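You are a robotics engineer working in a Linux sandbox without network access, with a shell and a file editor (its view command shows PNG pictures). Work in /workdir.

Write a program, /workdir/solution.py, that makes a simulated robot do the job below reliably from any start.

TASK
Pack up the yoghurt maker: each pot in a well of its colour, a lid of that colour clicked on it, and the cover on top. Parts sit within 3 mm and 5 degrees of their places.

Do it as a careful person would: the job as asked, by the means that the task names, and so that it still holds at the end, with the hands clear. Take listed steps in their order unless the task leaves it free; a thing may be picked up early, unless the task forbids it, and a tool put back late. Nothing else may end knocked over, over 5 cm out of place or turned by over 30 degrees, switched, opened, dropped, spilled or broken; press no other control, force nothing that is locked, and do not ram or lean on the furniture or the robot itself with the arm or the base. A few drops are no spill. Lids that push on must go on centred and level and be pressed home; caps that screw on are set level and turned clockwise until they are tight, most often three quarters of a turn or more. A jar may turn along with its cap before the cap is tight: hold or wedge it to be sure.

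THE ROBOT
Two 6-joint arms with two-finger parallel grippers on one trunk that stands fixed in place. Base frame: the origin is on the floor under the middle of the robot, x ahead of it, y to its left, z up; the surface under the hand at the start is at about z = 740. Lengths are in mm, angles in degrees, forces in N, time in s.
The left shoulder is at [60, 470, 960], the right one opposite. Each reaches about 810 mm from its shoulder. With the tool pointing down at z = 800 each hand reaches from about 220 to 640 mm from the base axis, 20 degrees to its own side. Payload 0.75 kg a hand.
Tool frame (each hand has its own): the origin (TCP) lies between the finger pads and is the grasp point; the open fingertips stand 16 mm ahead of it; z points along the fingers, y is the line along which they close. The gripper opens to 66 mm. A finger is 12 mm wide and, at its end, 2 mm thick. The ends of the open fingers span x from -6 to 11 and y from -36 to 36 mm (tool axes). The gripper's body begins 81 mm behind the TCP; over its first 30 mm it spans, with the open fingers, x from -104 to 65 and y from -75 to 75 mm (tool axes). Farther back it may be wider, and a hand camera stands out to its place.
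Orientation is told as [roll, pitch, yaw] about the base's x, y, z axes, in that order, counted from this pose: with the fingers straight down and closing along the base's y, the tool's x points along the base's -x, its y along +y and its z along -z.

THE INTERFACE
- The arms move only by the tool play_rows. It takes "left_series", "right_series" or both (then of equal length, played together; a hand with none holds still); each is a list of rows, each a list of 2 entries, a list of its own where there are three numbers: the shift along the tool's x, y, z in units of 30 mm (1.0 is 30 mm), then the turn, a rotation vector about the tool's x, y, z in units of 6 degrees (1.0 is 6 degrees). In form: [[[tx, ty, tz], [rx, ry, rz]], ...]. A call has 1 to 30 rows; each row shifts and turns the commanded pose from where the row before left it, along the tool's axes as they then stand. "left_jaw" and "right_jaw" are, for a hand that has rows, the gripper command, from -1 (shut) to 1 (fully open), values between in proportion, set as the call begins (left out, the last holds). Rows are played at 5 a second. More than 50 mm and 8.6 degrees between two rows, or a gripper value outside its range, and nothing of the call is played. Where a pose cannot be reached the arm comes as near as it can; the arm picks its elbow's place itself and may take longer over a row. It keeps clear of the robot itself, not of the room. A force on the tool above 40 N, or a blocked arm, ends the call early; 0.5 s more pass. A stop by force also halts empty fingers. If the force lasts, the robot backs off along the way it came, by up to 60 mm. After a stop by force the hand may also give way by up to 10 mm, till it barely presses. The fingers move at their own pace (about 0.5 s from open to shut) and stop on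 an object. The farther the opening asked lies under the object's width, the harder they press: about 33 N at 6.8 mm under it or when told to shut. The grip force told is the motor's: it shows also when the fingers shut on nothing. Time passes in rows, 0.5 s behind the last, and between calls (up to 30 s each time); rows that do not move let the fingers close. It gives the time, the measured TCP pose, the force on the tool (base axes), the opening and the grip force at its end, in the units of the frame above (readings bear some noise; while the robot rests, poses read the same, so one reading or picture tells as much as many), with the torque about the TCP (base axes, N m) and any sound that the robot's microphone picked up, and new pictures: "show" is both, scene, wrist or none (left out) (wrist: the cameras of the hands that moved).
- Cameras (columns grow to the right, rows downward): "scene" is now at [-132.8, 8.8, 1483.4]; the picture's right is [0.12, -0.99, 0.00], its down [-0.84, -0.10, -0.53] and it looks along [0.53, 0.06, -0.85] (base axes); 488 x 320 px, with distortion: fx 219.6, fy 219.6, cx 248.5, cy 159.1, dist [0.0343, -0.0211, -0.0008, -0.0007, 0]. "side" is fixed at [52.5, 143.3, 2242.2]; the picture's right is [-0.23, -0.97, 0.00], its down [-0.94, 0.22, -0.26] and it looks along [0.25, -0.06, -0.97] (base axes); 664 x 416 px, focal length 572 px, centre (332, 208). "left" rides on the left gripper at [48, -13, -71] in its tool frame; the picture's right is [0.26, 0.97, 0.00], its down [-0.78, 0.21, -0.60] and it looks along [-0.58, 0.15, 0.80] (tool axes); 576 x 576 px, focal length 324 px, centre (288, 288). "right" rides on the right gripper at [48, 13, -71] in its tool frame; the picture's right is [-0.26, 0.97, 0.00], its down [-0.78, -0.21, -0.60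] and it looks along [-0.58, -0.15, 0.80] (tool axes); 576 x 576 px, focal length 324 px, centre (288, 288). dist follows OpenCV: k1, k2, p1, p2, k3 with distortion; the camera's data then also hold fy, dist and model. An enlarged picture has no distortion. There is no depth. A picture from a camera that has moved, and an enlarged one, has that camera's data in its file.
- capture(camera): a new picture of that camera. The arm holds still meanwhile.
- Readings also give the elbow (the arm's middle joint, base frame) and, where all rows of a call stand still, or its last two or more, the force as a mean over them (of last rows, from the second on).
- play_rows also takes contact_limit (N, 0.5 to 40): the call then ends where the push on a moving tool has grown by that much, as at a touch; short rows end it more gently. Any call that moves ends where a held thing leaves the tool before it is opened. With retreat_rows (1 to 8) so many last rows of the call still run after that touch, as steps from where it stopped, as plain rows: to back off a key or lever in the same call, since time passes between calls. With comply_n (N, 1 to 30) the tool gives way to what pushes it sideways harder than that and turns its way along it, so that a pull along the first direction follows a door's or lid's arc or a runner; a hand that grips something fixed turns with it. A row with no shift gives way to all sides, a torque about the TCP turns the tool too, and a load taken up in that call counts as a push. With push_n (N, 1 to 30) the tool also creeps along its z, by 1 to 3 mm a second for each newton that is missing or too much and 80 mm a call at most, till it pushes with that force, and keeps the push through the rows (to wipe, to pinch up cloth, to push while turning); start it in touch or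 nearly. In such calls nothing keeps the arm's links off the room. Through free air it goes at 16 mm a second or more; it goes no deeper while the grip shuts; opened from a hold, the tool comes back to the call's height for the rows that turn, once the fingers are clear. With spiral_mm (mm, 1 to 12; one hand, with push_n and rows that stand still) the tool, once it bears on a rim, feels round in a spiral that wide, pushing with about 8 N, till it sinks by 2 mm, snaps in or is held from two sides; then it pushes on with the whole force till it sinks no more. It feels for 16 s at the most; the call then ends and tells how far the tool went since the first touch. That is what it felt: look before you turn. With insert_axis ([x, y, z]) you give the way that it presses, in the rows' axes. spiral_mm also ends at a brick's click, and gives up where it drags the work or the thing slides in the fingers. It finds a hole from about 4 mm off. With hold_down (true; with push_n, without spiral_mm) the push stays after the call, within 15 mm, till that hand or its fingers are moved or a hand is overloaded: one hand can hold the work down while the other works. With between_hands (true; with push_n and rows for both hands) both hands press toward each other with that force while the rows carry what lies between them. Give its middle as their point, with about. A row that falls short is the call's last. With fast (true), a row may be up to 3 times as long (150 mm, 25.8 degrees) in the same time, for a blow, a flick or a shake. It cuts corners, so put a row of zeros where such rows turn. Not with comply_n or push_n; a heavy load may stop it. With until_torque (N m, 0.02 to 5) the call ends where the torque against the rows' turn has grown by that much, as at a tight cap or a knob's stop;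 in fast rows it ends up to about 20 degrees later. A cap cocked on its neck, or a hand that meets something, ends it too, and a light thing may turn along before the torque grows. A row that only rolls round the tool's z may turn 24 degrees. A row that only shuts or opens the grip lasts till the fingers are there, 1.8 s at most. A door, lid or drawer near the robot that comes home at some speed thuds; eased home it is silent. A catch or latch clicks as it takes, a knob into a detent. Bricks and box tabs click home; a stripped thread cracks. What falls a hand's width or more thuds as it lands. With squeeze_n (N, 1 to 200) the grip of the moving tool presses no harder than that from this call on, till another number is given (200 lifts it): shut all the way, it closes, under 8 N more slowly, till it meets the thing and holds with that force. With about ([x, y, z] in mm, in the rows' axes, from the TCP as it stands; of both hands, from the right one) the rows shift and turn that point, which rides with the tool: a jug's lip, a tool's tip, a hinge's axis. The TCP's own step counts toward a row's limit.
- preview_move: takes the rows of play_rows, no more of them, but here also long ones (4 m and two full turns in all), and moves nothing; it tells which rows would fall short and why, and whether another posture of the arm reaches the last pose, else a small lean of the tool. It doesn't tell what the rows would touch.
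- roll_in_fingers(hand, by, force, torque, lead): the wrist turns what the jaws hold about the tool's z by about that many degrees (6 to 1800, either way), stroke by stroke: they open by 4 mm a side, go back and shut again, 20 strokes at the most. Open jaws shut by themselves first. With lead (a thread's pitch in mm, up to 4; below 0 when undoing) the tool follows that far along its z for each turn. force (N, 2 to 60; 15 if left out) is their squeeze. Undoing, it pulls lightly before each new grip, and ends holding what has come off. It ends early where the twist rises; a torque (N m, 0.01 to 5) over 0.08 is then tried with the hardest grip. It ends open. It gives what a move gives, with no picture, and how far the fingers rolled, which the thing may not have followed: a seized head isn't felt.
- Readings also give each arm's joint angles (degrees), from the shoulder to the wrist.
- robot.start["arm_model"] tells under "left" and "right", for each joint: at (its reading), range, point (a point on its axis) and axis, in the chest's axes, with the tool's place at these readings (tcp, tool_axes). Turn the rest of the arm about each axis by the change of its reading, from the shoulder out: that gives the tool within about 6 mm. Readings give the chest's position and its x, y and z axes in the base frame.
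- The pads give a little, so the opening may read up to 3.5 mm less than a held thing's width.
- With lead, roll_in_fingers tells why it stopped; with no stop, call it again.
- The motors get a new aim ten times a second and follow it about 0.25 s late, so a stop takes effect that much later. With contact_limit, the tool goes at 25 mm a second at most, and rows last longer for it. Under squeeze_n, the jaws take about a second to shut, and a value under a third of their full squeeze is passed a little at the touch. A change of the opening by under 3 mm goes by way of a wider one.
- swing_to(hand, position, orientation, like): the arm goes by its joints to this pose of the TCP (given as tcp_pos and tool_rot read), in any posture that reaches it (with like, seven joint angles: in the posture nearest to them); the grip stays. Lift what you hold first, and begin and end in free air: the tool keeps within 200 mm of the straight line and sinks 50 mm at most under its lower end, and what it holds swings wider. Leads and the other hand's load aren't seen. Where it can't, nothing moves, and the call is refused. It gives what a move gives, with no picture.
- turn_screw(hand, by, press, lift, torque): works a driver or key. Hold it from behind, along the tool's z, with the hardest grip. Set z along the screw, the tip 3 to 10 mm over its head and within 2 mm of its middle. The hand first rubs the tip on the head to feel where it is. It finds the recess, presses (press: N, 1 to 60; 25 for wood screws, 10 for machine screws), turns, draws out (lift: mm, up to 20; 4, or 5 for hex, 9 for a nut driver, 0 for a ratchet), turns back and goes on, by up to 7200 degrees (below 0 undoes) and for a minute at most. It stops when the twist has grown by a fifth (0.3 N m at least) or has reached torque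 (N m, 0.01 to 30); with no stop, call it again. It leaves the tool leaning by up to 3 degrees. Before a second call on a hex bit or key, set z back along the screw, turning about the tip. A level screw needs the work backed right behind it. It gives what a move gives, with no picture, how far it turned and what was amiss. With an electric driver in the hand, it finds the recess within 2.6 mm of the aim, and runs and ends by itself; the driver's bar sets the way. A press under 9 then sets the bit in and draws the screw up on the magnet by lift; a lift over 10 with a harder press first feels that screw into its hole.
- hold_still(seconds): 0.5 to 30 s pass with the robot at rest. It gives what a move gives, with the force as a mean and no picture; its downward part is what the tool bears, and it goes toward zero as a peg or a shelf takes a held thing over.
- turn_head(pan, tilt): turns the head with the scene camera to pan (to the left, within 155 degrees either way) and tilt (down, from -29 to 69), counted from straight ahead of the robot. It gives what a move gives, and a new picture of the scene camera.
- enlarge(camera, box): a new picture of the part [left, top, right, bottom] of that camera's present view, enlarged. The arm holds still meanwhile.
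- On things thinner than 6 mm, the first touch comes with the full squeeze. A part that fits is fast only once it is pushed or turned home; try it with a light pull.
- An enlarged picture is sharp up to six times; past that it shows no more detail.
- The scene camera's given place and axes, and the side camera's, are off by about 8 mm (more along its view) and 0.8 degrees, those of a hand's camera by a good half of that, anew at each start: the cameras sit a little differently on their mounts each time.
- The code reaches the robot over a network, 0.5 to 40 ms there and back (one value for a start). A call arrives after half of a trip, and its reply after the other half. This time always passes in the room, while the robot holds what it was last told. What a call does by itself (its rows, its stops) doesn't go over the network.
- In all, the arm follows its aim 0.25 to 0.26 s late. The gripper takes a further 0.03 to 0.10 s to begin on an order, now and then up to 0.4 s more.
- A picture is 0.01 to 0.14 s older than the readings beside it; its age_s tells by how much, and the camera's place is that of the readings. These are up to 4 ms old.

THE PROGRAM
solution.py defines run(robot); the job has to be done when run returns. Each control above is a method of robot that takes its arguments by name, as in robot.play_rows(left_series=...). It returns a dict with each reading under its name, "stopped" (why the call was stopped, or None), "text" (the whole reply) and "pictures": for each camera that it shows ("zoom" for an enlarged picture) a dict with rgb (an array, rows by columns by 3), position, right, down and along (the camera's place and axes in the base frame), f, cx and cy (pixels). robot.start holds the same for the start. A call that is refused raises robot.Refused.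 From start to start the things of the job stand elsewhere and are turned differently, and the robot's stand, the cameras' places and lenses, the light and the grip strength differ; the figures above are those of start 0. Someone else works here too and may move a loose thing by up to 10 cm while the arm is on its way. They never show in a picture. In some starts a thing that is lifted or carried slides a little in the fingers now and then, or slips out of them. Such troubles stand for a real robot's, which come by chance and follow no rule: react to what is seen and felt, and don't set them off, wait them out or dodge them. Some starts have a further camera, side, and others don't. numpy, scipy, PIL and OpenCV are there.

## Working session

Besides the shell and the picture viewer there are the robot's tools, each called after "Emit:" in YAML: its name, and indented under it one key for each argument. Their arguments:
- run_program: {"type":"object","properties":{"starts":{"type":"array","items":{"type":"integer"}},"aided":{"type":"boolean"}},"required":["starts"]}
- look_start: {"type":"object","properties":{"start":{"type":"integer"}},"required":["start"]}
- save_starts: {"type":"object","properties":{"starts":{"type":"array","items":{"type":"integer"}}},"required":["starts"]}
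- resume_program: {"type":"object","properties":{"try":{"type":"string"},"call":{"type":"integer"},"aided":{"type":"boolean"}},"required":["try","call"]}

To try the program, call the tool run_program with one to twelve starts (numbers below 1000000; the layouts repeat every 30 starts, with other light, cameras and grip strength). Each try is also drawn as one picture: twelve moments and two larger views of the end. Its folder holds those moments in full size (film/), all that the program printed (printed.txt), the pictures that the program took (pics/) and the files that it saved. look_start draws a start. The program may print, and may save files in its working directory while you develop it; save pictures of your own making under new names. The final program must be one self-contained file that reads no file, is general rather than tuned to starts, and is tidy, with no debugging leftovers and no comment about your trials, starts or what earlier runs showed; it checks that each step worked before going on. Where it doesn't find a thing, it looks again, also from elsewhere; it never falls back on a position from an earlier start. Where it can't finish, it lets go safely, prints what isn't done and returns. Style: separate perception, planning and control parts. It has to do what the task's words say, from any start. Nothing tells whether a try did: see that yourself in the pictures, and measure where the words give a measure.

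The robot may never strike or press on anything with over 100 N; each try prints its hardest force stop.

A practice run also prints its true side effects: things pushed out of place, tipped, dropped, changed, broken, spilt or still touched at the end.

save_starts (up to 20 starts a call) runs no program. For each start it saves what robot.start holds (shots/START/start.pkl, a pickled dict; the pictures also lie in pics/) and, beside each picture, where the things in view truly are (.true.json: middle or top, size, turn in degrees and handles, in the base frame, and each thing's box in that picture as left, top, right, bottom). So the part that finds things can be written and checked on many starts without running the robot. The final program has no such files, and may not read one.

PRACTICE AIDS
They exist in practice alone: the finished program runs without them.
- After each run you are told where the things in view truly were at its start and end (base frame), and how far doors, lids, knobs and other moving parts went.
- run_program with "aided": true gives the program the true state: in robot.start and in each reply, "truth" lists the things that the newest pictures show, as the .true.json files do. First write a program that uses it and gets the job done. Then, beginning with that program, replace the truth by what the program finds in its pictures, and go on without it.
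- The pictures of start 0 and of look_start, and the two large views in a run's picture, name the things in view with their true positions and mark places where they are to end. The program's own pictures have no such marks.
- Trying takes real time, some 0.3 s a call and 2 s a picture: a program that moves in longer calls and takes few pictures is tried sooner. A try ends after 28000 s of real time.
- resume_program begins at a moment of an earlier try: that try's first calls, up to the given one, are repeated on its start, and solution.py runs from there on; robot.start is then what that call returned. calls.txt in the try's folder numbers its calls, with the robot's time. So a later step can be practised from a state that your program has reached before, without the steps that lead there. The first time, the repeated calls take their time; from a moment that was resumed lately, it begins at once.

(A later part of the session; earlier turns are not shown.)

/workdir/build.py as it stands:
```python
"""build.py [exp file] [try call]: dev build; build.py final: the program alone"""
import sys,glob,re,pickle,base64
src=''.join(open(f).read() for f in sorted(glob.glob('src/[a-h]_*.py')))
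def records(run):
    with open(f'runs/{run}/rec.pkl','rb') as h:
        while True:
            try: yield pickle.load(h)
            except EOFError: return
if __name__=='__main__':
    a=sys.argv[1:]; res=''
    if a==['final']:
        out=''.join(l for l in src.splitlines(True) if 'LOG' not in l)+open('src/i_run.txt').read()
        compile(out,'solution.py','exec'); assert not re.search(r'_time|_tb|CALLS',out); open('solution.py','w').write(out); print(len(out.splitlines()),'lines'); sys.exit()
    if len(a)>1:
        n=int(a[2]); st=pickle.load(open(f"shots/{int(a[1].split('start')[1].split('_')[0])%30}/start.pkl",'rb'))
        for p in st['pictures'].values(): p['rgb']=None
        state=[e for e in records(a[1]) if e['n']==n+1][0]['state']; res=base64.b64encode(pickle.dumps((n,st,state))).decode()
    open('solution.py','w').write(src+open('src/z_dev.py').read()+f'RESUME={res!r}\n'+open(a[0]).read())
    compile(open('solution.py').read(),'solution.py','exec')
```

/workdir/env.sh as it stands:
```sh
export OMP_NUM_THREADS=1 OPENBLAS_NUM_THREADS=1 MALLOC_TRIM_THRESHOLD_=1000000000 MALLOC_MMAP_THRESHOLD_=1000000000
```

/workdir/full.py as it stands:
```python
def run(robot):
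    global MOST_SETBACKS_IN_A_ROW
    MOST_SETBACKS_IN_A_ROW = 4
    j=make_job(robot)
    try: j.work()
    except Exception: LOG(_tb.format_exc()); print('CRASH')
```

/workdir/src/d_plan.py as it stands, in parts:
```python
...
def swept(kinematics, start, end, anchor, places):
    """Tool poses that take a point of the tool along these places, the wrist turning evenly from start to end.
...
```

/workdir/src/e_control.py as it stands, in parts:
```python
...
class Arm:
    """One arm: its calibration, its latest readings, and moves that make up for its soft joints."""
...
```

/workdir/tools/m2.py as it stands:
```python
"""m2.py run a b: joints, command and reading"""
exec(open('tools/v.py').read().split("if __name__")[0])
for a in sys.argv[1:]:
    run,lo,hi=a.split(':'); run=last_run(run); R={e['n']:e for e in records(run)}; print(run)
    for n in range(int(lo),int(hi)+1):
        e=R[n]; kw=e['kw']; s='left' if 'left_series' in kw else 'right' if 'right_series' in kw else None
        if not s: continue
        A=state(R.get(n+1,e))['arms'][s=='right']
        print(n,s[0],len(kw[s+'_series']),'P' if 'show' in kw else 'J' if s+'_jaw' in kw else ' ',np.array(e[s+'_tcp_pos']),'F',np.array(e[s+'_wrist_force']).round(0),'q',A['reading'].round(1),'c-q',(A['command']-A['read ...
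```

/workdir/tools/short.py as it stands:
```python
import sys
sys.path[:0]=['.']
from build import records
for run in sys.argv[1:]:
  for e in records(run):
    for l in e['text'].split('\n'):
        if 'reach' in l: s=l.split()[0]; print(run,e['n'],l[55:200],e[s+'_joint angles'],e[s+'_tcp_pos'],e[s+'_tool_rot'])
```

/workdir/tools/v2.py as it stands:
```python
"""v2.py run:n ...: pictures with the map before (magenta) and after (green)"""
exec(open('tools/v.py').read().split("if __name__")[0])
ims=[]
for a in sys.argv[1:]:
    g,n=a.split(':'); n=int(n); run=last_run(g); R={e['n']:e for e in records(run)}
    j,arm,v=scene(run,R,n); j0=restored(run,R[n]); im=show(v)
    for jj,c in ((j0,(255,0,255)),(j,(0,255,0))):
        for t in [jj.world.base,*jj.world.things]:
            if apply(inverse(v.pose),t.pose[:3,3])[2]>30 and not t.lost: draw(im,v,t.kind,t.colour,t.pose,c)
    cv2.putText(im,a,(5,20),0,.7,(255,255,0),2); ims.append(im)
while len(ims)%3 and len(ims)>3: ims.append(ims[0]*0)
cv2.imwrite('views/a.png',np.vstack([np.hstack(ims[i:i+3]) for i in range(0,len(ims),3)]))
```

```bash
cd /workdir && ./L 030_start23 150 | grep -v "in hand\|settled\|look 0.[0-9]s [0-9]$" | head -120
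```

```text
349 MOVE left yellow lid 0 False 1.74 7.00
351   look 0.5s 2 red lid [-62.7  43.7 -14.1] tilt 175 yellow lid [-6.8  5.2 -4.6] tilt 17
351 MOVE left yellow lid 0 False 2.39 7.00
353   look 0.3s 1 yellow lid [-0.  -0.  -1.6] tilt 4
356   look 0.2s 1 yellow lid [-0.3 -0.6  1.2]
359   gap 55.50 [ 1.73 -0.25  0.7 ] [530.15 448.54 748.62] 0.02
361   look 0.2s 1 base [ 0.2 -0.1  0.5]
363   look 0.2s 1 base [-0.3 -0.3  0.1]
368   enter [-0.69  0.06  0.61]
370   pressed 14 [-0.47  0.28 -0.38] True
375   look 0.3s 2 yellow lid [0.5 0.7 0.2]
375   left [-0.   -0.   60.11  0.63  0.36 -0.  ] True
375 MOVE left red lid 1 False 1.64 -0.00
377   look 0.4s 2 red lid [-1.4 -1.7 -0.8]
380   look 0.2s 1 red lid [ 0.1 -0.4  0.4]
383   gap 55.80 [ 0.29  0.6  -2.04] [332.82 582.22 748.15] 0.01
385   look 0.3s 1 base [-0.4 -0.2 -0. ]
387   look 0.2s 1 base [ 0.2 -0.  -0.1]
390   enter [ 0.56 -0.17  6.01]
392   pressed 14 [-1.2  0.5 -0.5] True
397   look 0.3s 2 red lid [0.1 0.2 0.1]
397   left [ 0.   -0.   57.46  0.33  0.28  0.  ] True
397 MOVE left blue lid 2 False 1.80 -0.00
399   look 0.6s 2 blue lid [-58.7  20.8 -20.6] tilt 180 yellow lid [ 10.   -7.7 -12.9] tilt 13
399 MOVE left blue lid 2 False 3.72 -0.00
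401   look 0.2s 1 blue lid [-1.5 -3.3 -1.3] tilt 10
404   look 0.2s 1 blue lid [ 0.2 -0.3  0.7] tilt 10
407   gap 56.10 [-1.26 -1.65 -0.45] [333.98 724.59 744.34] 10.44
409   look 0.2s 1 base [-0.3 -0.2 -0.2]
411   look 0.2s 1 base [-0.1 -0.3 -0.1]
417   enter [ 3.82 -1.01  6.61]
419   pressed 14 [ 2.27 -1.42  2.48] False
421   pressed 22 [ 2.27 -1.42  2.48] False
426   look 0.3s 2 blue lid [ 2.6 -2.3  4.6] tilt 10
432   pushed [1.   0.05 6.54] False
434   left [-3.74  9.35 55.    1.05  0.3   4.81] False
434 SETBACK the blue lid does not sit in its place
438 MOVE left blue lid 2 False 2.81 7.00
440   look 0.3s 2 blue lid [-0.2 -0.2 -1.1]
443   look 0.4s 2 blue lid [-0.3 -0.3 -0.3]
446   gap 55.60 [-0.42 -0.13 -1.22] [506.6  352.47 823.76] 0.01
448   look 0.2s 1 base [ 0.1 -0.3 -0. ]
450   look 0.2s 1 base [0.  0.2 0. ]
453   enter [ 1.34 -0.56  6.28]
455   pressed 14 [-0.91 -0.05 -0.46] True
460   look 0.3s 2 blue lid [0.4 0.3 0.1]
460   left [-0.    0.   55.16  0.15  0.12 -0.  ] True
460 MOVE left blue lid None ([404.87  85.13 776.5 ] 90.00) 15.45 -127.50
462   look 0.2s 1 blue lid [0.  0.9 5.4] tilt 180
465   look 0.2s 1 blue lid [ 0.1  1.1 -0.8] tilt 180
468   gap 55.70 [-0.71 -0.28 -0.99] [299.5  103.44 763.91] 179.93
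480   look 0.4s 2 blue lid [ 2.1 -0.3 -0.7] tilt 91 yellow lid [-12.   13.3   3.2] tilt 11
480 MOVE right blue lid None ([460.  70. 748.] 0.00) 10.90 52.50
484   look 0.2s 2 blue lid [ 0.4 -0.  -2.2] tilt 89
487   look 0.2s 2 blue lid [-0.9 -1.   1.1] tilt 89
489   gap 55.80 [-0.26  0.9   1.51] [406.57  84.88 774.02] 88.69
502   look 0.2s 1 blue lid [ 2.   1.6 -1.4]
502 MOVE left blue lid 3 False 1.55 7.00
505   look 0.3s 2 blue lid [-0.1  1.2  3.6]
508   look 0.2s 1 blue lid [-0.4 -0.3 -0. ]
511   gap 55.60 [ 2.26 -0.71 -0.52] [461.91  71.79 749.01] 0.01
513   look 0.3s 0 UNSEEN base
515   look 0.2s 1 base [1.3 3.3 1.3]
517   enter [ 1.07 -0.26  2.1 ]
519   pressed 14 [ 0.3   0.62 -0.1 ] True
524   look 0.3s 2 blue lid [0.7 0.2 0.3]
524   left [-0.    0.   54.93  0.26  0.39 -0.  ] True
524 MOVE left yellow lid 4 False 8.59 -0.00
526   look 0.2s 2 yellow lid [ -2.9   6.7 -14.3] tilt 180
526 MOVE right yellow lid None ([415.13  -5.13 776.5 ] 90.00) 22.85 150.00
529   look 0.2s 2 yellow lid [ 1.7 -3.1  3.1] tilt 163
529 MOVE right yellow lid None ([415.13  -5.13 776.5 ] 90.00) 20.49 -135.00
532   look 0.2s 2 yellow lid [0.4 5.7 4.7] tilt 180
532 MOVE right yellow lid None ([415.13  -5.13 776.5 ] 90.00) 12.33 -135.00
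534   look 0.3s 2 yellow lid [-0.4  0.  -0.3] tilt 180
537   look 0.2s 1 yellow lid [-0.5 -0.8  0.3] tilt 180
539   gap 55.80 [-0.85  0.16 -1.57] [371.77 -11.58 760.99] 179.90
553   look 0.6s 2 yellow lid [-15.7  22.7 -29.5] tilt 180
553 MOVE right yellow lid None ([414.87   5.13 776.5 ] 90.00) 12.27 -130.00
556   look 0.1s 1 yellow lid [-0.3  1.1 -1. ] tilt 180
559   look 0.2s 1 yellow lid [-0.7 -0.6 -0.3] tilt 180
562   gap 55.70 [-0.22 -0.15 -2.41] [388.08  30.1  760.89] 179.97
575   look 0.2s 1 yellow lid [ 2.6  2.  -1. ] tilt 91
575 MOVE right yellow lid None ([450.  80. 748.] 0.00) 10.10 47.50
578   look 0.2s 2 yellow lid [ 0.5 -2.5 -0.1] tilt 89
581   look 0.1s 1 yellow lid [-0.4 -0.3  0.4] tilt 88
585   gap 55.50 [-0.52 -0.53 -2.54] [417.91   5.12 773.09] 88.47
597   look 0.2s 1 yellow lid [ 1.9  0.9 -0.6]
597 MOVE left yellow lid 4 False 1.68 -0.00
600   look 0.1s 1 yellow lid [-0.   0.3  0.9] tilt 5
603   look 0.2s 1 yellow lid [-0.1  0.7  2.8]
608   gap 56.00 [0.09 0.36 0.47] [450.96  82.59 749.77] 0.02
610   look 0.2s 1 base [-0.6 -0.  -0.1]
612   look 0.2s 1 base [-0.1  0.1  0. ]
615   enter [-0.83  0.67  1.85]
617   pressed 14 [-1.47  0.68 -0.15] True
622   look 0.3s 2 yellow lid [ 0.4  0.2 -0. ]
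622   left [-0.   -0.   53.01  0.13  0.54 -0.  ] True
622 MOVE right red lid None ([425.13  -5.13 776.5 ] 90.00) 12.02 140.00
625   look 0.1s 1 red lid [-0.5  1.   1.2] tilt 180
628   look 0.1s 1 red lid [-0.8 -0.4 -0.6] tilt 180
632   gap 55.80 [-1.04 -0.95 -1.91] [279.48 -58.26 760.35] 180.00
644   look 0.2s 0 UNSEEN red lid
644 MOVE left red lid 5 False 9.70 -40.00
647   look 0.5s 1 red lid [-18.8  19.6 -25.5] tilt 180
647 MOVE right red lid None ([414.87   5.13 776.5 ] 90.00) 12.27 -130.00
650   look 0.1s 1 red lid [ 0.5  0.6 -4.1] tilt 180
653   look 0.1s 1 red lid [-1.2 -0.4 -0.5] tilt 180
657   gap 55.50 [ 1.84  0.18 -0.87] [395.55  25.02 760.43] 179.97
669   look 0.1s 1 red lid [ 1.8  2.  -0.1] tilt 91
669 MOVE right red lid None ([450.  80. 748.] 0.00) 10.16 47.50
672   look 0.1s 1 red lid [ 0.5 -2.4 -0.6] tilt 88
675   look 0.1s 1 red lid [-0.1 -0.3  0.6] tilt 89
679   gap 55.50 [1.6  0.66 0.98] [417.02   3.8  772.69] 88.54
692   look 0.1s 1 red lid [ 1.3  1.4 -1.1]
692 MOVE left red lid 5 False 1.74 -0.00
695   look 0.1s 1 red lid [ 2.1 -0.8  1.1] tilt 6
698   look 0.2s 1 red lid [-1.5  1.3  1.3]
701   gap 55.40 [0.67 0.54 0.52] [453.64  82.29 748.36] 0.03
703   look 0.2s 1 base [-0.6 -0.4 -0.3]
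```

```bash
cd /workdir && . ./env.sh && cat tools/s.py
python build.py full.py
```

```text
"""s.py [glob]: only the unusual lines of the logs of a batch"""
import sys,glob,re
g=sys.argv[1] if sys.argv[1:] else sorted(glob.glob('runs/*'))[-1][5:8]
nums=lambda s:[float(x) for x in re.findall(r'-?\d+\.?\d*',s)]
for run in sorted(glob.glob(f'runs/*{g}*')):
    print('==',run[5:]); move=None; hot=0
    for l in open(run+'/log.txt'):
        l=re.sub(r' +',' ',l.rstrip()); w=l.split(); k=w[1] if len(w)>1 else ''; v=nums(l)[1:]; odd=False
        if k=='MOVE': move=l; kind=w[4] if w[3]!='cover' else 'cover'; odd=hot>0; hot=max(hot-1,0)
        elif k=='SETBACK': odd=True; hot=1
        elif k in('left','right') and 'cal' in l: odd=v[0]<5
        elif k=='left': odd='False' in l or max(abs(v[3]),abs(v[4]),abs(v[5]))>2.6
        elif k=='gap': odd=max(map(abs,v[1:3]))>3 or abs(v[3])>4 or v[-1]>15
        elif k=='in': odd=max(map(abs,v[:6]))>3 or v[7]<.5
        elif k=='look': odd=hot or 'LOST' in l or re.search('UNSEEN (?!base)',l) or v[0]>3 or any(abs(x)>22 for b in re.findall(r'\[(.*?)\]',l) for x in nums(b))
        elif k=='settled': odd=v[0]>6 or max(abs(v[1]),abs(v[2]))>1.3
        elif k=='enter': odd=v[2]>(21.5 if kind=='pot' else 7)
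        elif k=='floor': odd=abs(v[2])>2.5
        elif k=='pressed': odd='False' in l
        elif k=='cover': odd=max(map(abs,v))>1.5
        elif 'things' in l: odd=v[0]!=13
        else: odd=True
        if odd:
            if move and k not in('END',): print(move[:110])
            if k!='MOVE': print(l[:170])
            move=None
```

Emit:
run_program:
  starts: [21,24,25,26,27,28,29,32,36,70,44,46]

```text
start 21: the program ran to its end; ended at 996 s after 544 calls; force stops 0; side effects: none; picture: runs/031_start21/film.png
truly, at the start (base frame, mm): yoghurt maker base middle [519.0, 130.0, 767.0], turned -90.0 degrees; yoghurt pot middle [499.0, -252.0, 782.0], turned -90.0 degrees; yoghurt pot middle [762.0, -260.0, 774.0], turned 66.0 degrees; yoghurt pot middle [599.0, -381.0, 774.0], turned -43.0 degrees; yoghurt pot middle [594.0, -252.0, 782.0], turned -90.0 degrees; yoghurt pot middle [368.0, -115.0, 782.0], turned 165.0 degrees; yoghurt pot middle [687.0, -160.0, 774.0], turned 61.0 degrees; clear cover middle [550.0, 412.0, 790.0], turned -91.0 degrees; pot lid middle [403.0, 316.0, 756.0], turned 82.0 degrees; pot lid middle [492.0, -85.0, 756.0], turned -174.0 degrees; pot lid middle [397.0, 480.0, 756.0], turned -178.0 degrees; pot lid middle [531.0, -163.0, 756.0], turned 175.0 degrees; pot lid middle [381.0, -316.0, 753.0], turned 176.0 degrees; pot lid middle [365.0, 93.0, 748.0], turned -65.0 degrees; parts board middle [499.0, -160.0, 744.0], turned -90.0 degrees; parts board middle [502.0, 413.0, 744.0], turned -91.0 degrees
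truly, at the end (base frame, mm): yoghurt maker base middle [519.0, 130.0, 767.0], turned -90.0 degrees; yoghurt pot middle [480.0, 200.0, 796.0], turned -40.0 degrees; yoghurt pot middle [481.0, 130.0, 796.0], turned 98.0 degrees; yoghurt pot middle [558.0, 200.0, 796.0], turned -93.0 degrees; yoghurt pot middle [480.0, 61.0, 796.0], turned -50.0 degrees; yoghurt pot middle [558.0, 131.0, 796.0], turned -168.0 degrees; yoghurt pot middle [558.0, 60.0, 796.0], turned 102.0 degrees; clear cover middle [518.0, 129.0, 828.0], turned -90.0 degrees; pot lid middle [558.0, 131.0, 830.0], turned 63.0 degrees; pot lid middle [481.0, 130.0, 830.0], turned -146.0 degrees; pot lid middle [480.0, 61.0, 830.0], turned 137.0 degrees; pot lid middle [558.0, 200.0, 830.0], turned -139.0 degrees; pot lid middle [480.0, 200.0, 830.0], turned 162.0 degrees; pot lid middle [558.0, 60.0, 830.0], turned -76.0 degrees
Setback: the left hand is held up.

start 24: the program ran to its end; ended at 1033 s after 554 calls; force stops 0; side effects: none; picture: runs/031_start24/film.png
truly, at the start (base frame, mm): yoghurt maker base middle [517.0, 180.0, 767.0], turned -96.0 degrees; yoghurt pot middle [621.0, -176.0, 778.0], turned 177.0 degrees; yoghurt pot middle [702.0, -248.0, 774.0], turned 149.0 degrees; yoghurt pot middle [320.0, 96.0, 774.0], turned 155.0 degrees; yoghurt pot middle [404.0, -340.0, 774.0], turned -113.0 degrees; yoghurt pot middle [467.0, -126.0, 782.0], turned -74.0 degrees; yoghurt pot middle [361.0, -5.0, 782.0], turned 123.0 degrees; clear cover middle [572.0, 515.0, 790.0], turned 8.0 degrees; pot lid middle [339.0, 360.0, 756.0], turned 46.0 degrees; pot lid middle [565.0, -95.0, 756.0], turned -100.0 degrees; pot lid middle [388.0, 603.0, 756.0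], turned -99.0 degrees; pot lid middle [320.0, -211.0, 756.0], turned -14.0 degrees; pot lid middle [596.0, -281.0, 748.0], turned 94.0 degrees; pot lid middle [338.0, 271.0, 748.0], turned -11.0 degrees; parts board middle [449.0, 470.0, 744.0], turned -90.0 degrees; parts board middle [449.0, -110.0, 744.0], turned -90.0 degrees
truly, at the end (base frame, mm): yoghurt maker base middle [517.0, 180.0, 767.0], turned -96.0 degrees; yoghurt pot middle [557.0, 176.0, 796.0], turned -139.0 degrees; yoghurt pot middle [478.0, 184.0, 796.0], turned -170.0 degrees; yoghurt pot middle [563.0, 247.0, 796.0], turned 156.0 degrees; yoghurt pot middle [471.0, 114.0, 796.0], turned -39.0 degrees; yoghurt pot middle [485.0, 253.0, 796.0], turned -54.0 degrees; yoghurt pot middle [549.0, 107.0, 796.0], turned 144.0 degrees; clear cover middle [516.0, 181.0, 828.0], turned -96.0 degrees; pot lid middle [557.0, 176.0, 830.0], turned 77.0 degrees; pot lid middle [478.0, 184.0, 830.0], turned -72.0 degrees; pot lid middle [563.0, 247.0, 830.0], turned -146.0 degrees; pot lid middle [471.0, 114.0, 830.0], turned 25.0 degrees; pot lid middle [485.0, 253.0, 830.0], turned 64.0 degrees; pot lid middle [549.0, 107.0, 830.0], turned 49.0 degrees; parts board middle [449.0, 470.0, 744.0], turned -90.0 degrees
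Setback: the blue pot does not go into its place.

start 25: the program ran to its end; ended at 682 s after 352 calls; force stops 0; side effects: none; picture: runs/031_start25/film.png
truly, at the start (base frame, mm): yoghurt maker base middle [412.0, 81.0, 767.0], turned 90.0 degrees; yoghurt pot middle [378.0, -440.0, 774.0], turned -83.0 degrees; yoghurt pot middle [520.0, -296.0, 782.0], turned -78.0 degrees; yoghurt pot middle [560.0, 75.0, 774.0], turned 3.0 degrees; yoghurt pot middle [611.0, -457.0, 774.0], turned 150.0 degrees; yoghurt pot middle [581.0, -2.0, 774.0], turned -12.0 degrees; yoghurt pot middle [700.0, -233.0, 774.0], turned 133.0 degrees; clear cover middle [550.0, 366.0, 790.0], turned -86.0 degrees; pot lid middle [314.0, 351.0, 756.0], turned 95.0 degrees; pot lid middle [422.0, -206.0, 756.0], turned 109.0 degrees; pot lid middle [456.0, 571.0, 748.0], turned 178.0 degrees; pot lid middle [343.0, -110.0, 756.0], turned 120.0 degrees; pot lid middle [328.0, -223.0, 756.0], turned -171.0 degrees; pot lid middle [602.0, 160.0, 748.0], turned -164.0 degrees; parts board middle [426.0, -204.0, 744.0], turned -89.0 degrees; parts board middle [441.0, 363.0, 744.0], turned -88.0 degrees
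truly, at the end (base frame, mm): yoghurt maker base middle [412.0, 81.0, 767.0], turned 90.0 degrees; yoghurt pot middle [450.0, 10.0, 796.0], turned 14.0 degrees; yoghurt pot middle [373.0, 151.0, 796.0], turned 34.0 degrees; yoghurt pot middle [373.0, 10.0, 796.0], turned -24.0 degrees; yoghurt pot middle [451.0, 151.0, 796.0], turned -159.0 degrees; yoghurt pot middle [373.0, 81.0, 796.0], turned -13.0 degrees; yoghurt pot middle [451.0, 81.0, 796.0], turned 166.0 degrees; clear cover middle [412.0, 80.0, 828.0], turned -90.0 degrees; pot lid middle [373.0, 81.0, 830.0], turned 69.0 degrees; pot lid middle [373.0, 151.0, 830.0], turned -124.0 degrees; pot lid middle [451.0, 151.0, 830.0], turned 175.0 degrees; pot lid middle [373.0, 10.0, 830.0], turned 126.0 degrees; pot lid middle [450.0, 10.0, 830.0], turned -112.0 degrees; pot lid middle [451.0, 81.0, 830.0], turned 150.0 degrees

start 26: the program ran to its end; ended at 756 s after 405 calls; force stops 0; side effects: none; picture: runs/031_start26/film.png
truly, at the start (base frame, mm): yoghurt maker base middle [392.0, 133.0, 767.0], turned 92.0 degrees; yoghurt pot middle [530.0, -390.0, 774.0], turned 16.0 degrees; yoghurt pot middle [537.0, -190.0, 782.0], turned 161.0 degrees; yoghurt pot middle [556.0, 107.0, 774.0], turned 66.0 degrees; yoghurt pot middle [428.0, -136.0, 782.0], turned 128.0 degrees; yoghurt pot middle [674.0, -174.0, 774.0], turned -153.0 degrees; yoghurt pot middle [433.0, -306.0, 780.0], turned -58.0 degrees; clear cover middle [495.0, 492.0, 790.0], turned -84.0 degrees; pot lid middle [344.0, 420.0, 756.0], turned -90.0 degrees; pot lid middle [542.0, 231.0, 748.0], turned 89.0 degrees; pot lid middle [317.0, 521.0, 756.0], turned 159.0 degrees; pot lid middle [511.0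, -49.0, 756.0], turned -108.0 degrees; pot lid middle [363.0, -406.0, 748.0], turned 143.0 degrees; pot lid middle [344.0, 328.0, 756.0], turned -90.0 degrees; parts board middle [441.0, -154.0, 744.0], turned -91.0 degrees; parts board middle [449.0, 420.0, 744.0], turned -90.0 degrees
truly, at the end (base frame, mm): yoghurt maker base middle [392.0, 133.0, 767.0], turned 92.0 degrees; yoghurt pot middle [353.0, 131.0, 796.0], turned 89.0 degrees; yoghurt pot middle [430.0, 135.0, 796.0], turned -163.0 degrees; yoghurt pot middle [428.0, 205.0, 796.0], turned 67.0 degrees; yoghurt pot middle [355.0, 62.0, 796.0], turned 146.0 degrees; yoghurt pot middle [433.0, 64.0, 796.0], turned -124.0 degrees; yoghurt pot middle [351.0, 202.0, 796.0], turned -30.0 degrees; clear cover middle [391.0, 134.0, 828.0], turned -88.0 degrees; pot lid middle [433.0, 64.0, 830.0], turned -126.0 degrees; pot lid middle [351.0, 202.0, 830.0], turned 71.0 degrees; pot lid middle [355.0, 62.0, 830.0], turned 125.0 degrees; pot lid middle [428.0, 205.0, 830.0], turned -92.0 degrees; pot lid middle [353.0, 131.0, 830.0], turned -38.0 degrees; pot lid middle [430.0, 135.0, 830.0], turned -96.0 degrees; parts board middle [449.0, 420.0, 744.0], turned -90.0 degrees

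start 27: the program ran to its end; ended at 801 s after 430 calls; force stops 0; side effects: none; picture: runs/031_start27/film.png
truly, at the start (base frame, mm): yoghurt maker base middle [351.0, 161.0, 767.0], turned 3.0 degrees; yoghurt pot middle [545.0, 13.0, 774.0], turned 42.0 degrees; yoghurt pot middle [483.0, -286.0, 782.0], turned -88.0 degrees; yoghurt pot middle [562.0, 135.0, 774.0], turned 86.0 degrees; yoghurt pot middle [383.0, -249.0, 782.0], turned -1.0 degrees; yoghurt pot middle [627.0, -294.0, 774.0], turned 109.0 degrees; yoghurt pot middle [673.0, -188.0, 774.0], turned -77.0 degrees; clear cover middle [447.0, 420.0, 790.0], turned -90.0 degrees; pot lid middle [547.0, 229.0, 748.0], turned -141.0 degrees; pot lid middle [325.0, -152.0, 756.0], turned 62.0 degrees; pot lid middle [294.0, 512.0, 756.0], turned -90.0 degrees; pot lid middle [445.0, -449.0, 748.0], turned 74.0 degrees; pot lid middle [444.0, -60.0, 756.0], turned -93.0 degrees; pot lid middle [278.0, 629.0, 748.0], turned 95.0 degrees; parts board middle [383.0, -147.0, 744.0], turned -93.0 degrees; parts board middle [399.0, 420.0, 744.0], turned -90.0 degrees
truly, at the end (base frame, mm): yoghurt maker base middle [351.0, 161.0, 767.0], turned 3.0 degrees; yoghurt pot middle [350.0, 199.0, 796.0], turned 73.0 degrees; yoghurt pot middle [353.0, 122.0, 796.0], turned -50.0 degrees; yoghurt pot middle [423.0, 125.0, 796.0], turned 76.0 degrees; yoghurt pot middle [279.0, 197.0, 796.0], turned 53.0 degrees; yoghurt pot middle [283.0, 119.0, 796.0], turned 140.0 degrees; yoghurt pot middle [419.0, 203.0, 796.0], turned -20.0 degrees; clear cover middle [351.0, 160.0, 828.0], turned 3.0 degrees; pot lid middle [283.0, 119.0, 830.0], turned -152.0 degrees; pot lid middle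 [419.0, 203.0, 830.0], turned 103.0 degrees; pot lid middle [423.0, 125.0, 830.0], turned -145.0 degrees; pot lid middle [279.0, 197.0, 830.0], turned 29.0 degrees; pot lid middle [350.0, 199.0, 830.0], turned -79.0 degrees; pot lid middle [353.0, 122.0, 830.0], turned 48.0 degrees; parts board middle [399.0, 420.0, 744.0], turned -90.0 degrees
Setback: the left arm was stopped: stopped in row 13 (left hand): the held thing left the tool; the commanded pose is now the measured one.

start 28: the program ran to its end; ended at 869 s after 411 calls; force stops 2, the hardest at 42 N; side effects: none; picture: runs/031_start28/film.png
truly, at the start (base frame, mm): yoghurt maker base middle [419.0, 130.0, 767.0], turned -90.0 degrees; yoghurt pot middle [591.0, -396.0, 774.0], turned 106.0 degrees; yoghurt pot middle [392.0, -273.0, 782.0], turned -96.0 degrees; yoghurt pot middle [270.0, 87.0, 774.0], turned -149.0 degrees; yoghurt pot middle [400.0, -180.0, 782.0], turned 54.0 degrees; yoghurt pot middle [413.0, -88.0, 782.0], turned 143.0 degrees; yoghurt pot middle [569.0, -142.0, 778.0], turned 88.0 degrees; clear cover middle [472.0, 413.0, 790.0], turned -93.0 degrees; pot lid middle [293.0, 432.0, 756.0], turned -128.0 degrees; pot lid middle [301.0, -68.0, 756.0], turned -90.0 degrees; pot lid middle [325.0, 530.0, 756.0], turned 111.0 degrees; pot lid middle [279.0, -172.0, 756.0], turned 157.0 degrees; pot lid middle [310.0, -289.0, 756.0], turned -89.0 degrees; pot lid middle [314.0, 329.0, 756.0], turned -93.0 degrees; parts board middle [399.0, -160.0, 744.0], turned -90.0 degrees; yoghurt maker leaflet middle [731.0, 163.0, 873.0], turned -87.0 degrees
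truly, at the end (base frame, mm): yoghurt maker base middle [419.0, 130.0, 767.0], turned -90.0 degrees; yoghurt pot middle [381.0, 200.0, 796.0], turned 97.0 degrees; yoghurt pot middle [380.0, 131.0, 796.0], turned 176.0 degrees; yoghurt pot middle [379.0, 60.0, 796.0], turned -161.0 degrees; yoghurt pot middle [458.0, 201.0, 796.0], turned 63.0 degrees; yoghurt pot middle [457.0, 131.0, 796.0], turned 163.0 degrees; yoghurt pot middle [458.0, 61.0, 796.0], turned 136.0 degrees; clear cover middle [471.0, 412.0, 790.0], turned -93.0 degrees; pot lid middle [457.0, 131.0, 830.0], turned -160.0 degrees; pot lid middle [380.0, 131.0, 830.0], turned -45.0 degrees; pot lid middle [379.0, 60.0, 830.0], turned 66.0 degrees; pot lid middle [458.0, 201.0, 830.0], turned 173.0 degrees; pot lid middle [317.0, -286.0, 756.0], turned -88.0 degrees; pot lid middle [458.0, 61.0, 830.0], turned -110.0 degrees; parts board middle [424.0, 414.0, 744.0], turned -93.0 degrees
Setback: the yellow pot does not sit in its place.
Setback: the right hand has come down on something.
Setback: the right arm was stopped: stopped in row 5 (right hand): the force on the tool passed its limit at 42 N (the readings are from after the stop); the commanded pose is now the measured one.
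Setback: the right hand has come down on something.
Setback: the right arm was stopped: stopped in row 5 (right hand): the force on the tool passed its limit at 42 N (the readings are from after the stop); the commanded pose is now the measured one.

start 29: the program ran to its end; ended at 512 s after 166 calls; force stops 0; side effects: none; picture: runs/031_start29/film.png
truly, at the start (base frame, mm): yoghurt maker base middle [469.0, 80.0, 767.0], turned -90.0 degrees; yoghurt pot middle [460.0, -500.0, 774.0], turned -35.0 degrees; yoghurt pot middle [530.0, -369.0, 780.0], turned 127.0 degrees; yoghurt pot middle [635.0, 65.0, 774.0], turned 13.0 degrees; yoghurt pot middle [431.0, -291.0, 782.0], turned -119.0 degrees; yoghurt pot middle [747.0, -207.0, 774.0], turned 34.0 degrees; yoghurt pot middle [557.0, -128.0, 782.0], turned 0.0 degrees; clear cover middle [497.0, 370.0, 790.0], turned -90.0 degrees; pot lid middle [344.0, 370.0, 756.0], turned -90.0 degrees; pot lid middle [310.0, -110.0, 756.0], turned 36.0 degrees; pot lid middle [343.0, 577.0, 748.0], turned -156.0 degrees; pot lid middle [328.0, -210.0, 756.0], turned -91.0 degrees; pot lid middle [429.0, -137.0, 756.0], turned 179.0 degrees; pot lid middle [329.0, 252.0, 756.0], turned 168.0 degrees; parts board middle [426.0, -212.0, 744.0], turned -91.0 degrees; parts board middle [449.0, 370.0, 744.0], turned -90.0 degrees
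truly, at the end (base frame, mm): yoghurt maker base middle [469.0, 80.0, 767.0], turned -90.0 degrees; yoghurt pot middle [507.0, 80.0, 796.0], turned -88.0 degrees; yoghurt pot middle [530.0, -369.0, 780.0], turned 127.0 degrees; yoghurt pot middle [429.0, 9.0, 796.0], turned 18.0 degrees; yoghurt pot middle [448.0, -228.0, 782.0], turned -119.0 degrees; yoghurt pot middle [747.0, -207.0, 774.0], turned 34.0 degrees; yoghurt pot middle [507.0, 10.0, 796.0], turned 12.0 degrees; clear cover middle [497.0, 370.0, 790.0], turned -90.0 degrees; pot lid middle [344.0, 370.0, 756.0], turned -90.0 degrees; pot lid middle [310.0, -110.0, 756.0], turned 36.0 degrees; pot lid middle [343.0, 577.0, 748.0], turned -156.0 degrees; pot lid middle [328.0, -210.0, 756.0], turned -91.0 degrees; pot lid middle [429.0, -137.0, 756.0], turned 179.0 degrees; pot lid middle [329.0, 252.0, 756.0], turned 168.0 degrees
Setback: the blue pot is not where it was.
Setback: the blue pot is not where it was.
Setback: the blue pot is not where it was.
Setback: the blue pot is not where it was.
Setback: the blue pot is not where it was.

start 32: the program ran to its end; ended at 923 s after 503 calls; force stops 0; side effects: none; picture: runs/031_start32/film.png
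truly, at the start (base frame, mm): yoghurt maker base middle [467.0, 179.0, 767.0], turned -94.0 degrees; yoghurt pot middle [562.0, -82.0, 782.0], turned -89.0 degrees; yoghurt pot middle [612.0, 7.0, 779.0], turned 176.0 degrees; yoghurt pot middle [484.0, -15.0, 782.0], turned 167.0 degrees; yoghurt pot middle [563.0, -186.0, 782.0], turned -178.0 degrees; yoghurt pot middle [313.0, -20.0, 782.0], turned -58.0 degrees; yoghurt pot middle [661.0, -279.0, 774.0], turned -42.0 degrees; clear cover middle [504.0, 519.0, 790.0], turned 91.0 degrees; pot lid middle [344.0, 470.0, 756.0], turned -90.0 degrees; pot lid middle [361.0, -248.0, 756.0], turned -120.0 degrees; pot lid middle [367.0, 726.0, 748.0], turned -174.0 degrees; pot lid middle [386.0, -141.0, 756.0], turned -34.0 degrees; pot lid middle [467.0, -116.0, 756.0], turned -88.0 degrees; pot lid middle [325.0, 390.0, 756.0], turned 102.0 degrees; parts board middle [449.0, -110.0, 744.0], turned -90.0 degrees
truly, at the end (base frame, mm): yoghurt maker base middle [467.0, 179.0, 767.0], turned -94.0 degrees; yoghurt pot middle [433.0, 252.0, 796.0], turned -61.0 degrees; yoghurt pot middle [428.0, 183.0, 796.0], turned -116.0 degrees; yoghurt pot middle [423.0, 112.0, 796.0], turned 172.0 degrees; yoghurt pot middle [511.0, 246.0, 796.0], turned -140.0 degrees; yoghurt pot middle [507.0, 176.0, 796.0], turned -49.0 degrees; yoghurt pot middle [501.0, 106.0, 796.0], turned 22.0 degrees; clear cover middle [468.0, 178.0, 828.0], turned -94.0 degrees; pot lid middle [507.0, 176.0, 830.0], turned -133.0 degrees; pot lid middle [428.0, 183.0, 830.0], turned -120.0 degrees; pot lid middle [423.0, 112.0, 830.0], turned 145.0 degrees; pot lid middle [511.0, 246.0, 830.0], turned -28.0 degrees; pot lid middle [433.0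, 252.0, 830.0], turned -49.0 degrees; pot lid middle [501.0, 106.0, 830.0], turned 150.0 degrees; parts board middle [449.0, 470.0, 744.0], turned -90.0 degrees

start 36: the program ran to its end; ended at 886 s after 477 calls; force stops 0; side effects: none; picture: runs/031_start36/film.png
truly, at the start (base frame, mm): yoghurt maker base middle [469.0, 188.0, 767.0], turned -92.0 degrees; yoghurt pot middle [620.0, 19.0, 778.0], turned 180.0 degrees; yoghurt pot middle [574.0, -58.0, 782.0], turned -156.0 degrees; yoghurt pot middle [667.0, -180.0, 774.0], turned 104.0 degrees; yoghurt pot middle [425.0, -106.0, 782.0], turned -4.0 degrees; yoghurt pot middle [457.0, -223.0, 782.0], turned -17.0 degrees; yoghurt pot middle [588.0, -314.0, 774.0], turned 97.0 degrees; clear cover middle [534.0, 548.0, 790.0], turned 69.0 degrees; pot lid middle [352.0, 436.0, 756.0], turned 119.0 degrees; pot lid middle [461.0, -7.0, 756.0], turned -38.0 degrees; pot lid middle [316.0, 599.0, 754.0], turned 31.0 degrees; pot lid middle [337.0, -36.0, 756.0], turned 162.0 degrees; pot lid middle [358.0, -237.0, 756.0], turned -78.0 degrees; pot lid middle [315.0, 210.0, 748.0], turned 14.0 degrees; parts board middle [449.0, -110.0, 744.0], turned -90.0 degrees
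truly, at the end (base frame, mm): yoghurt maker base middle [469.0, 188.0, 767.0], turned -92.0 degrees; yoghurt pot middle [432.0, 260.0, 796.0], turned -139.0 degrees; yoghurt pot middle [430.0, 190.0, 796.0], turned -139.0 degrees; yoghurt pot middle [510.0, 258.0, 796.0], turned 177.0 degrees; yoghurt pot middle [428.0, 120.0, 796.0], turned 31.0 degrees; yoghurt pot middle [508.0, 188.0, 796.0], turned -11.0 degrees; yoghurt pot middle [506.0, 118.0, 796.0], turned 163.0 degrees; clear cover middle [469.0, 189.0, 828.0], turned -92.0 degrees; pot lid middle [508.0, 188.0, 830.0], turned 94.0 degrees; pot lid middle [430.0, 190.0, 830.0], turned -4.0 degrees; pot lid middle [510.0, 258.0, 830.0], turned 26.0 degrees; pot lid middle [428.0, 120.0, 830.0], turned 180.0 degrees; pot lid middle [432.0, 260.0, 830.0], turned -84.0 degrees; pot lid middle [506.0, 118.0, 830.0], turned 0.0 degrees; parts board middle [449.0, 470.0, 744.0], turned -90.0 degrees

start 70: the program ran to its end; ended at 662 s after 358 calls; force stops 0; side effects: none; picture: runs/031_start70/film.png
truly, at the start (base frame, mm): yoghurt maker base middle [471.0, 386.0, 767.0], turned -89.0 degrees; yoghurt pot middle [688.0, 70.0, 774.0], turned 161.0 degrees; yoghurt pot middle [455.0, -23.0, 782.0], turned 128.0 degrees; yoghurt pot middle [611.0, 170.0, 779.0], turned -5.0 degrees; yoghurt pot middle [361.0, -6.0, 782.0], turned 103.0 degrees; yoghurt pot middle [610.0, 75.0, 780.0], turned 105.0 degrees; yoghurt pot middle [456.0, 66.0, 782.0], turned -104.0 degrees; clear cover middle [558.0, 714.0, 790.0], turned -173.0 degrees; pot lid middle [344.0, 670.0, 756.0], turned -90.0 degrees; pot lid middle [321.0, 288.0, 748.0], turned -21.0 degrees; pot lid middle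 [344.0, 762.0, 756.0], turned -90.0 degrees; pot lid middle [374.0, 181.0, 756.0], turned 166.0 degrees; pot lid middle [357.0, -160.0, 748.0], turned 103.0 degrees; pot lid middle [391.0, 898.0, 748.0], turned -10.0 degrees; parts board middle [449.0, 90.0, 744.0], turned -90.0 degrees; parts board middle [449.0, 670.0, 744.0], turned -90.0 degrees
truly, at the end (base frame, mm): yoghurt maker base middle [471.0, 386.0, 767.0], turned -89.0 degrees; yoghurt pot middle [431.0, 456.0, 796.0], turned -20.0 degrees; yoghurt pot middle [433.0, 386.0, 796.0], turned 146.0 degrees; yoghurt pot middle [433.0, 315.0, 796.0], turned -39.0 degrees; yoghurt pot middle [509.0, 457.0, 796.0], turned 119.0 degrees; yoghurt pot middle [510.0, 387.0, 796.0], turned 22.0 degrees; yoghurt pot middle [511.0, 317.0, 796.0], turned -78.0 degrees; clear cover middle [472.0, 385.0, 828.0], turned 91.0 degrees; pot lid middle [510.0, 387.0, 830.0], turned -166.0 degrees; pot lid middle [511.0, 317.0, 830.0], turned -4.0 degrees; pot lid middle [433.0, 315.0, 830.0], turned -159.0 degrees; pot lid middle [509.0, 457.0, 830.0], turned -113.0 degrees; pot lid middle [431.0, 456.0, 830.0], turned 85.0 degrees; pot lid middle [433.0, 386.0, 830.0], turned -26.0 degrees

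start 44: the program ran to its end; ended at 903 s after 479 calls; force stops 0; side effects: none; picture: runs/031_start44/film.png
truly, at the start (base frame, mm): yoghurt maker base middle [469.0, 80.0, 767.0], turned -90.0 degrees; yoghurt pot middle [534.0, -105.0, 782.0], turned 155.0 degrees; yoghurt pot middle [621.0, 71.0, 774.0], turned 161.0 degrees; yoghurt pot middle [579.0, -197.0, 782.0], turned -2.0 degrees; yoghurt pot middle [467.0, -220.0, 782.0], turned -160.0 degrees; yoghurt pot middle [621.0, -101.0, 774.0], turned 116.0 degrees; yoghurt pot middle [322.0, -5.0, 774.0], turned 77.0 degrees; clear cover middle [566.0, 437.0, 788.0], turned 82.0 degrees; pot lid middle [347.0, 374.0, 756.0], turned -93.0 degrees; pot lid middle [317.0, 93.0, 748.0], turned 36.0 degrees; pot lid middle [364.0, 504.0, 756.0], turned 178.0 degrees; pot lid middle [653.0, -469.0, 748.0], turned 74.0 degrees; pot lid middle [390.0, -352.0, 756.0], turned 20.0 degrees; pot lid middle [628.0, 152.0, 748.0], turned -96.0 degrees; parts board middle [449.0, -210.0, 744.0], turned -90.0 degrees
truly, at the end (base frame, mm): yoghurt maker base middle [469.0, 80.0, 767.0], turned -90.0 degrees; yoghurt pot middle [508.0, 80.0, 796.0], turned -176.0 degrees; yoghurt pot middle [430.0, 80.0, 796.0], turned 151.0 degrees; yoghurt pot middle [508.0, 150.0, 796.0], turned 17.0 degrees; yoghurt pot middle [430.0, 9.0, 796.0], turned -139.0 degrees; yoghurt pot middle [430.0, 150.0, 796.0], turned 135.0 degrees; yoghurt pot middle [508.0, 9.0, 796.0], turned 82.0 degrees; clear cover middle [470.0, 80.0, 828.0], turned -90.0 degrees; pot lid middle [508.0, 80.0, 830.0], turned -98.0 degrees; pot lid middle [508.0, 9.0, 830.0], turned 38.0 degrees; pot lid middle [508.0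, 150.0, 830.0], turned 116.0 degrees; pot lid middle [430.0, 9.0, 830.0], turned 146.0 degrees; pot lid middle [430.0, 150.0, 830.0], turned 53.0 degrees; pot lid middle [430.0, 80.0, 830.0], turned -102.0 degrees
Setback: the red lid is not where it was.
Setback: there is no way to set the red lid down there.

start 46: the program ran to its end; ended at 797 s after 427 calls; force stops 0; side effects: none; picture: runs/031_start46/film.png
truly, at the start (base frame, mm): yoghurt maker base middle [495.0, 253.0, 767.0], turned -176.0 degrees; yoghurt pot middle [314.0, 169.0, 774.0], turned 138.0 degrees; yoghurt pot middle [614.0, -83.0, 779.0], turned -106.0 degrees; yoghurt pot middle [503.0, 78.0, 782.0], turned 121.0 degrees; yoghurt pot middle [625.0, 59.0, 774.0], turned -135.0 degrees; yoghurt pot middle [525.0, -209.0, 780.0], turned 154.0 degrees; yoghurt pot middle [514.0, -88.0, 782.0], turned 96.0 degrees; clear cover middle [526.0, 513.0, 790.0], turned 72.0 degrees; pot lid middle [338.0, 440.0, 756.0], turned 141.0 degrees; pot lid middle [307.0, 16.0, 756.0], turned 91.0 degrees; pot lid middle [299.0, 627.0, 756.0], turned 88.0 degrees; pot lid middle [404.0, 34.0, 756.0], turned 145.0 degrees; pot lid middle [371.0, -294.0, 748.0], turned -12.0 degrees; pot lid middle [310.0, 325.0, 748.0], turned -79.0 degrees; parts board middle [445.0, -56.0, 744.0], turned -89.0 degrees
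truly, at the end (base frame, mm): yoghurt maker base middle [495.0, 253.0, 767.0], turned -176.0 degrees; yoghurt pot middle [561.0, 298.0, 796.0], turned 139.0 degrees; yoghurt pot middle [427.0, 209.0, 796.0], turned -73.0 degrees; yoghurt pot middle [568.0, 218.0, 796.0], turned 135.0 degrees; yoghurt pot middle [423.0, 286.0, 796.0], turned -43.0 degrees; yoghurt pot middle [497.0, 215.0, 796.0], turned 139.0 degrees; yoghurt pot middle [492.0, 292.0, 796.0], turned 127.0 degrees; clear cover middle [494.0, 254.0, 828.0], turned 4.0 degrees; pot lid middle [561.0, 298.0, 830.0], turned 137.0 degrees; pot lid middle [492.0, 292.0, 830.0], turned 131.0 degrees; pot lid middle [423.0, 286.0, 830.0], turned 66.0 degrees; pot lid middle [568.0, 218.0, 830.0], turned 150.0 degrees; pot lid middle [497.0, 215.0, 830.0], turned -9.0 degrees; pot lid middle [427.0, 209.0, 830.0], turned -144.0 degrees; parts board middle [434.0, 522.0, 744.0], turned -91.0 degrees
Setback: the right hand is held up.
```

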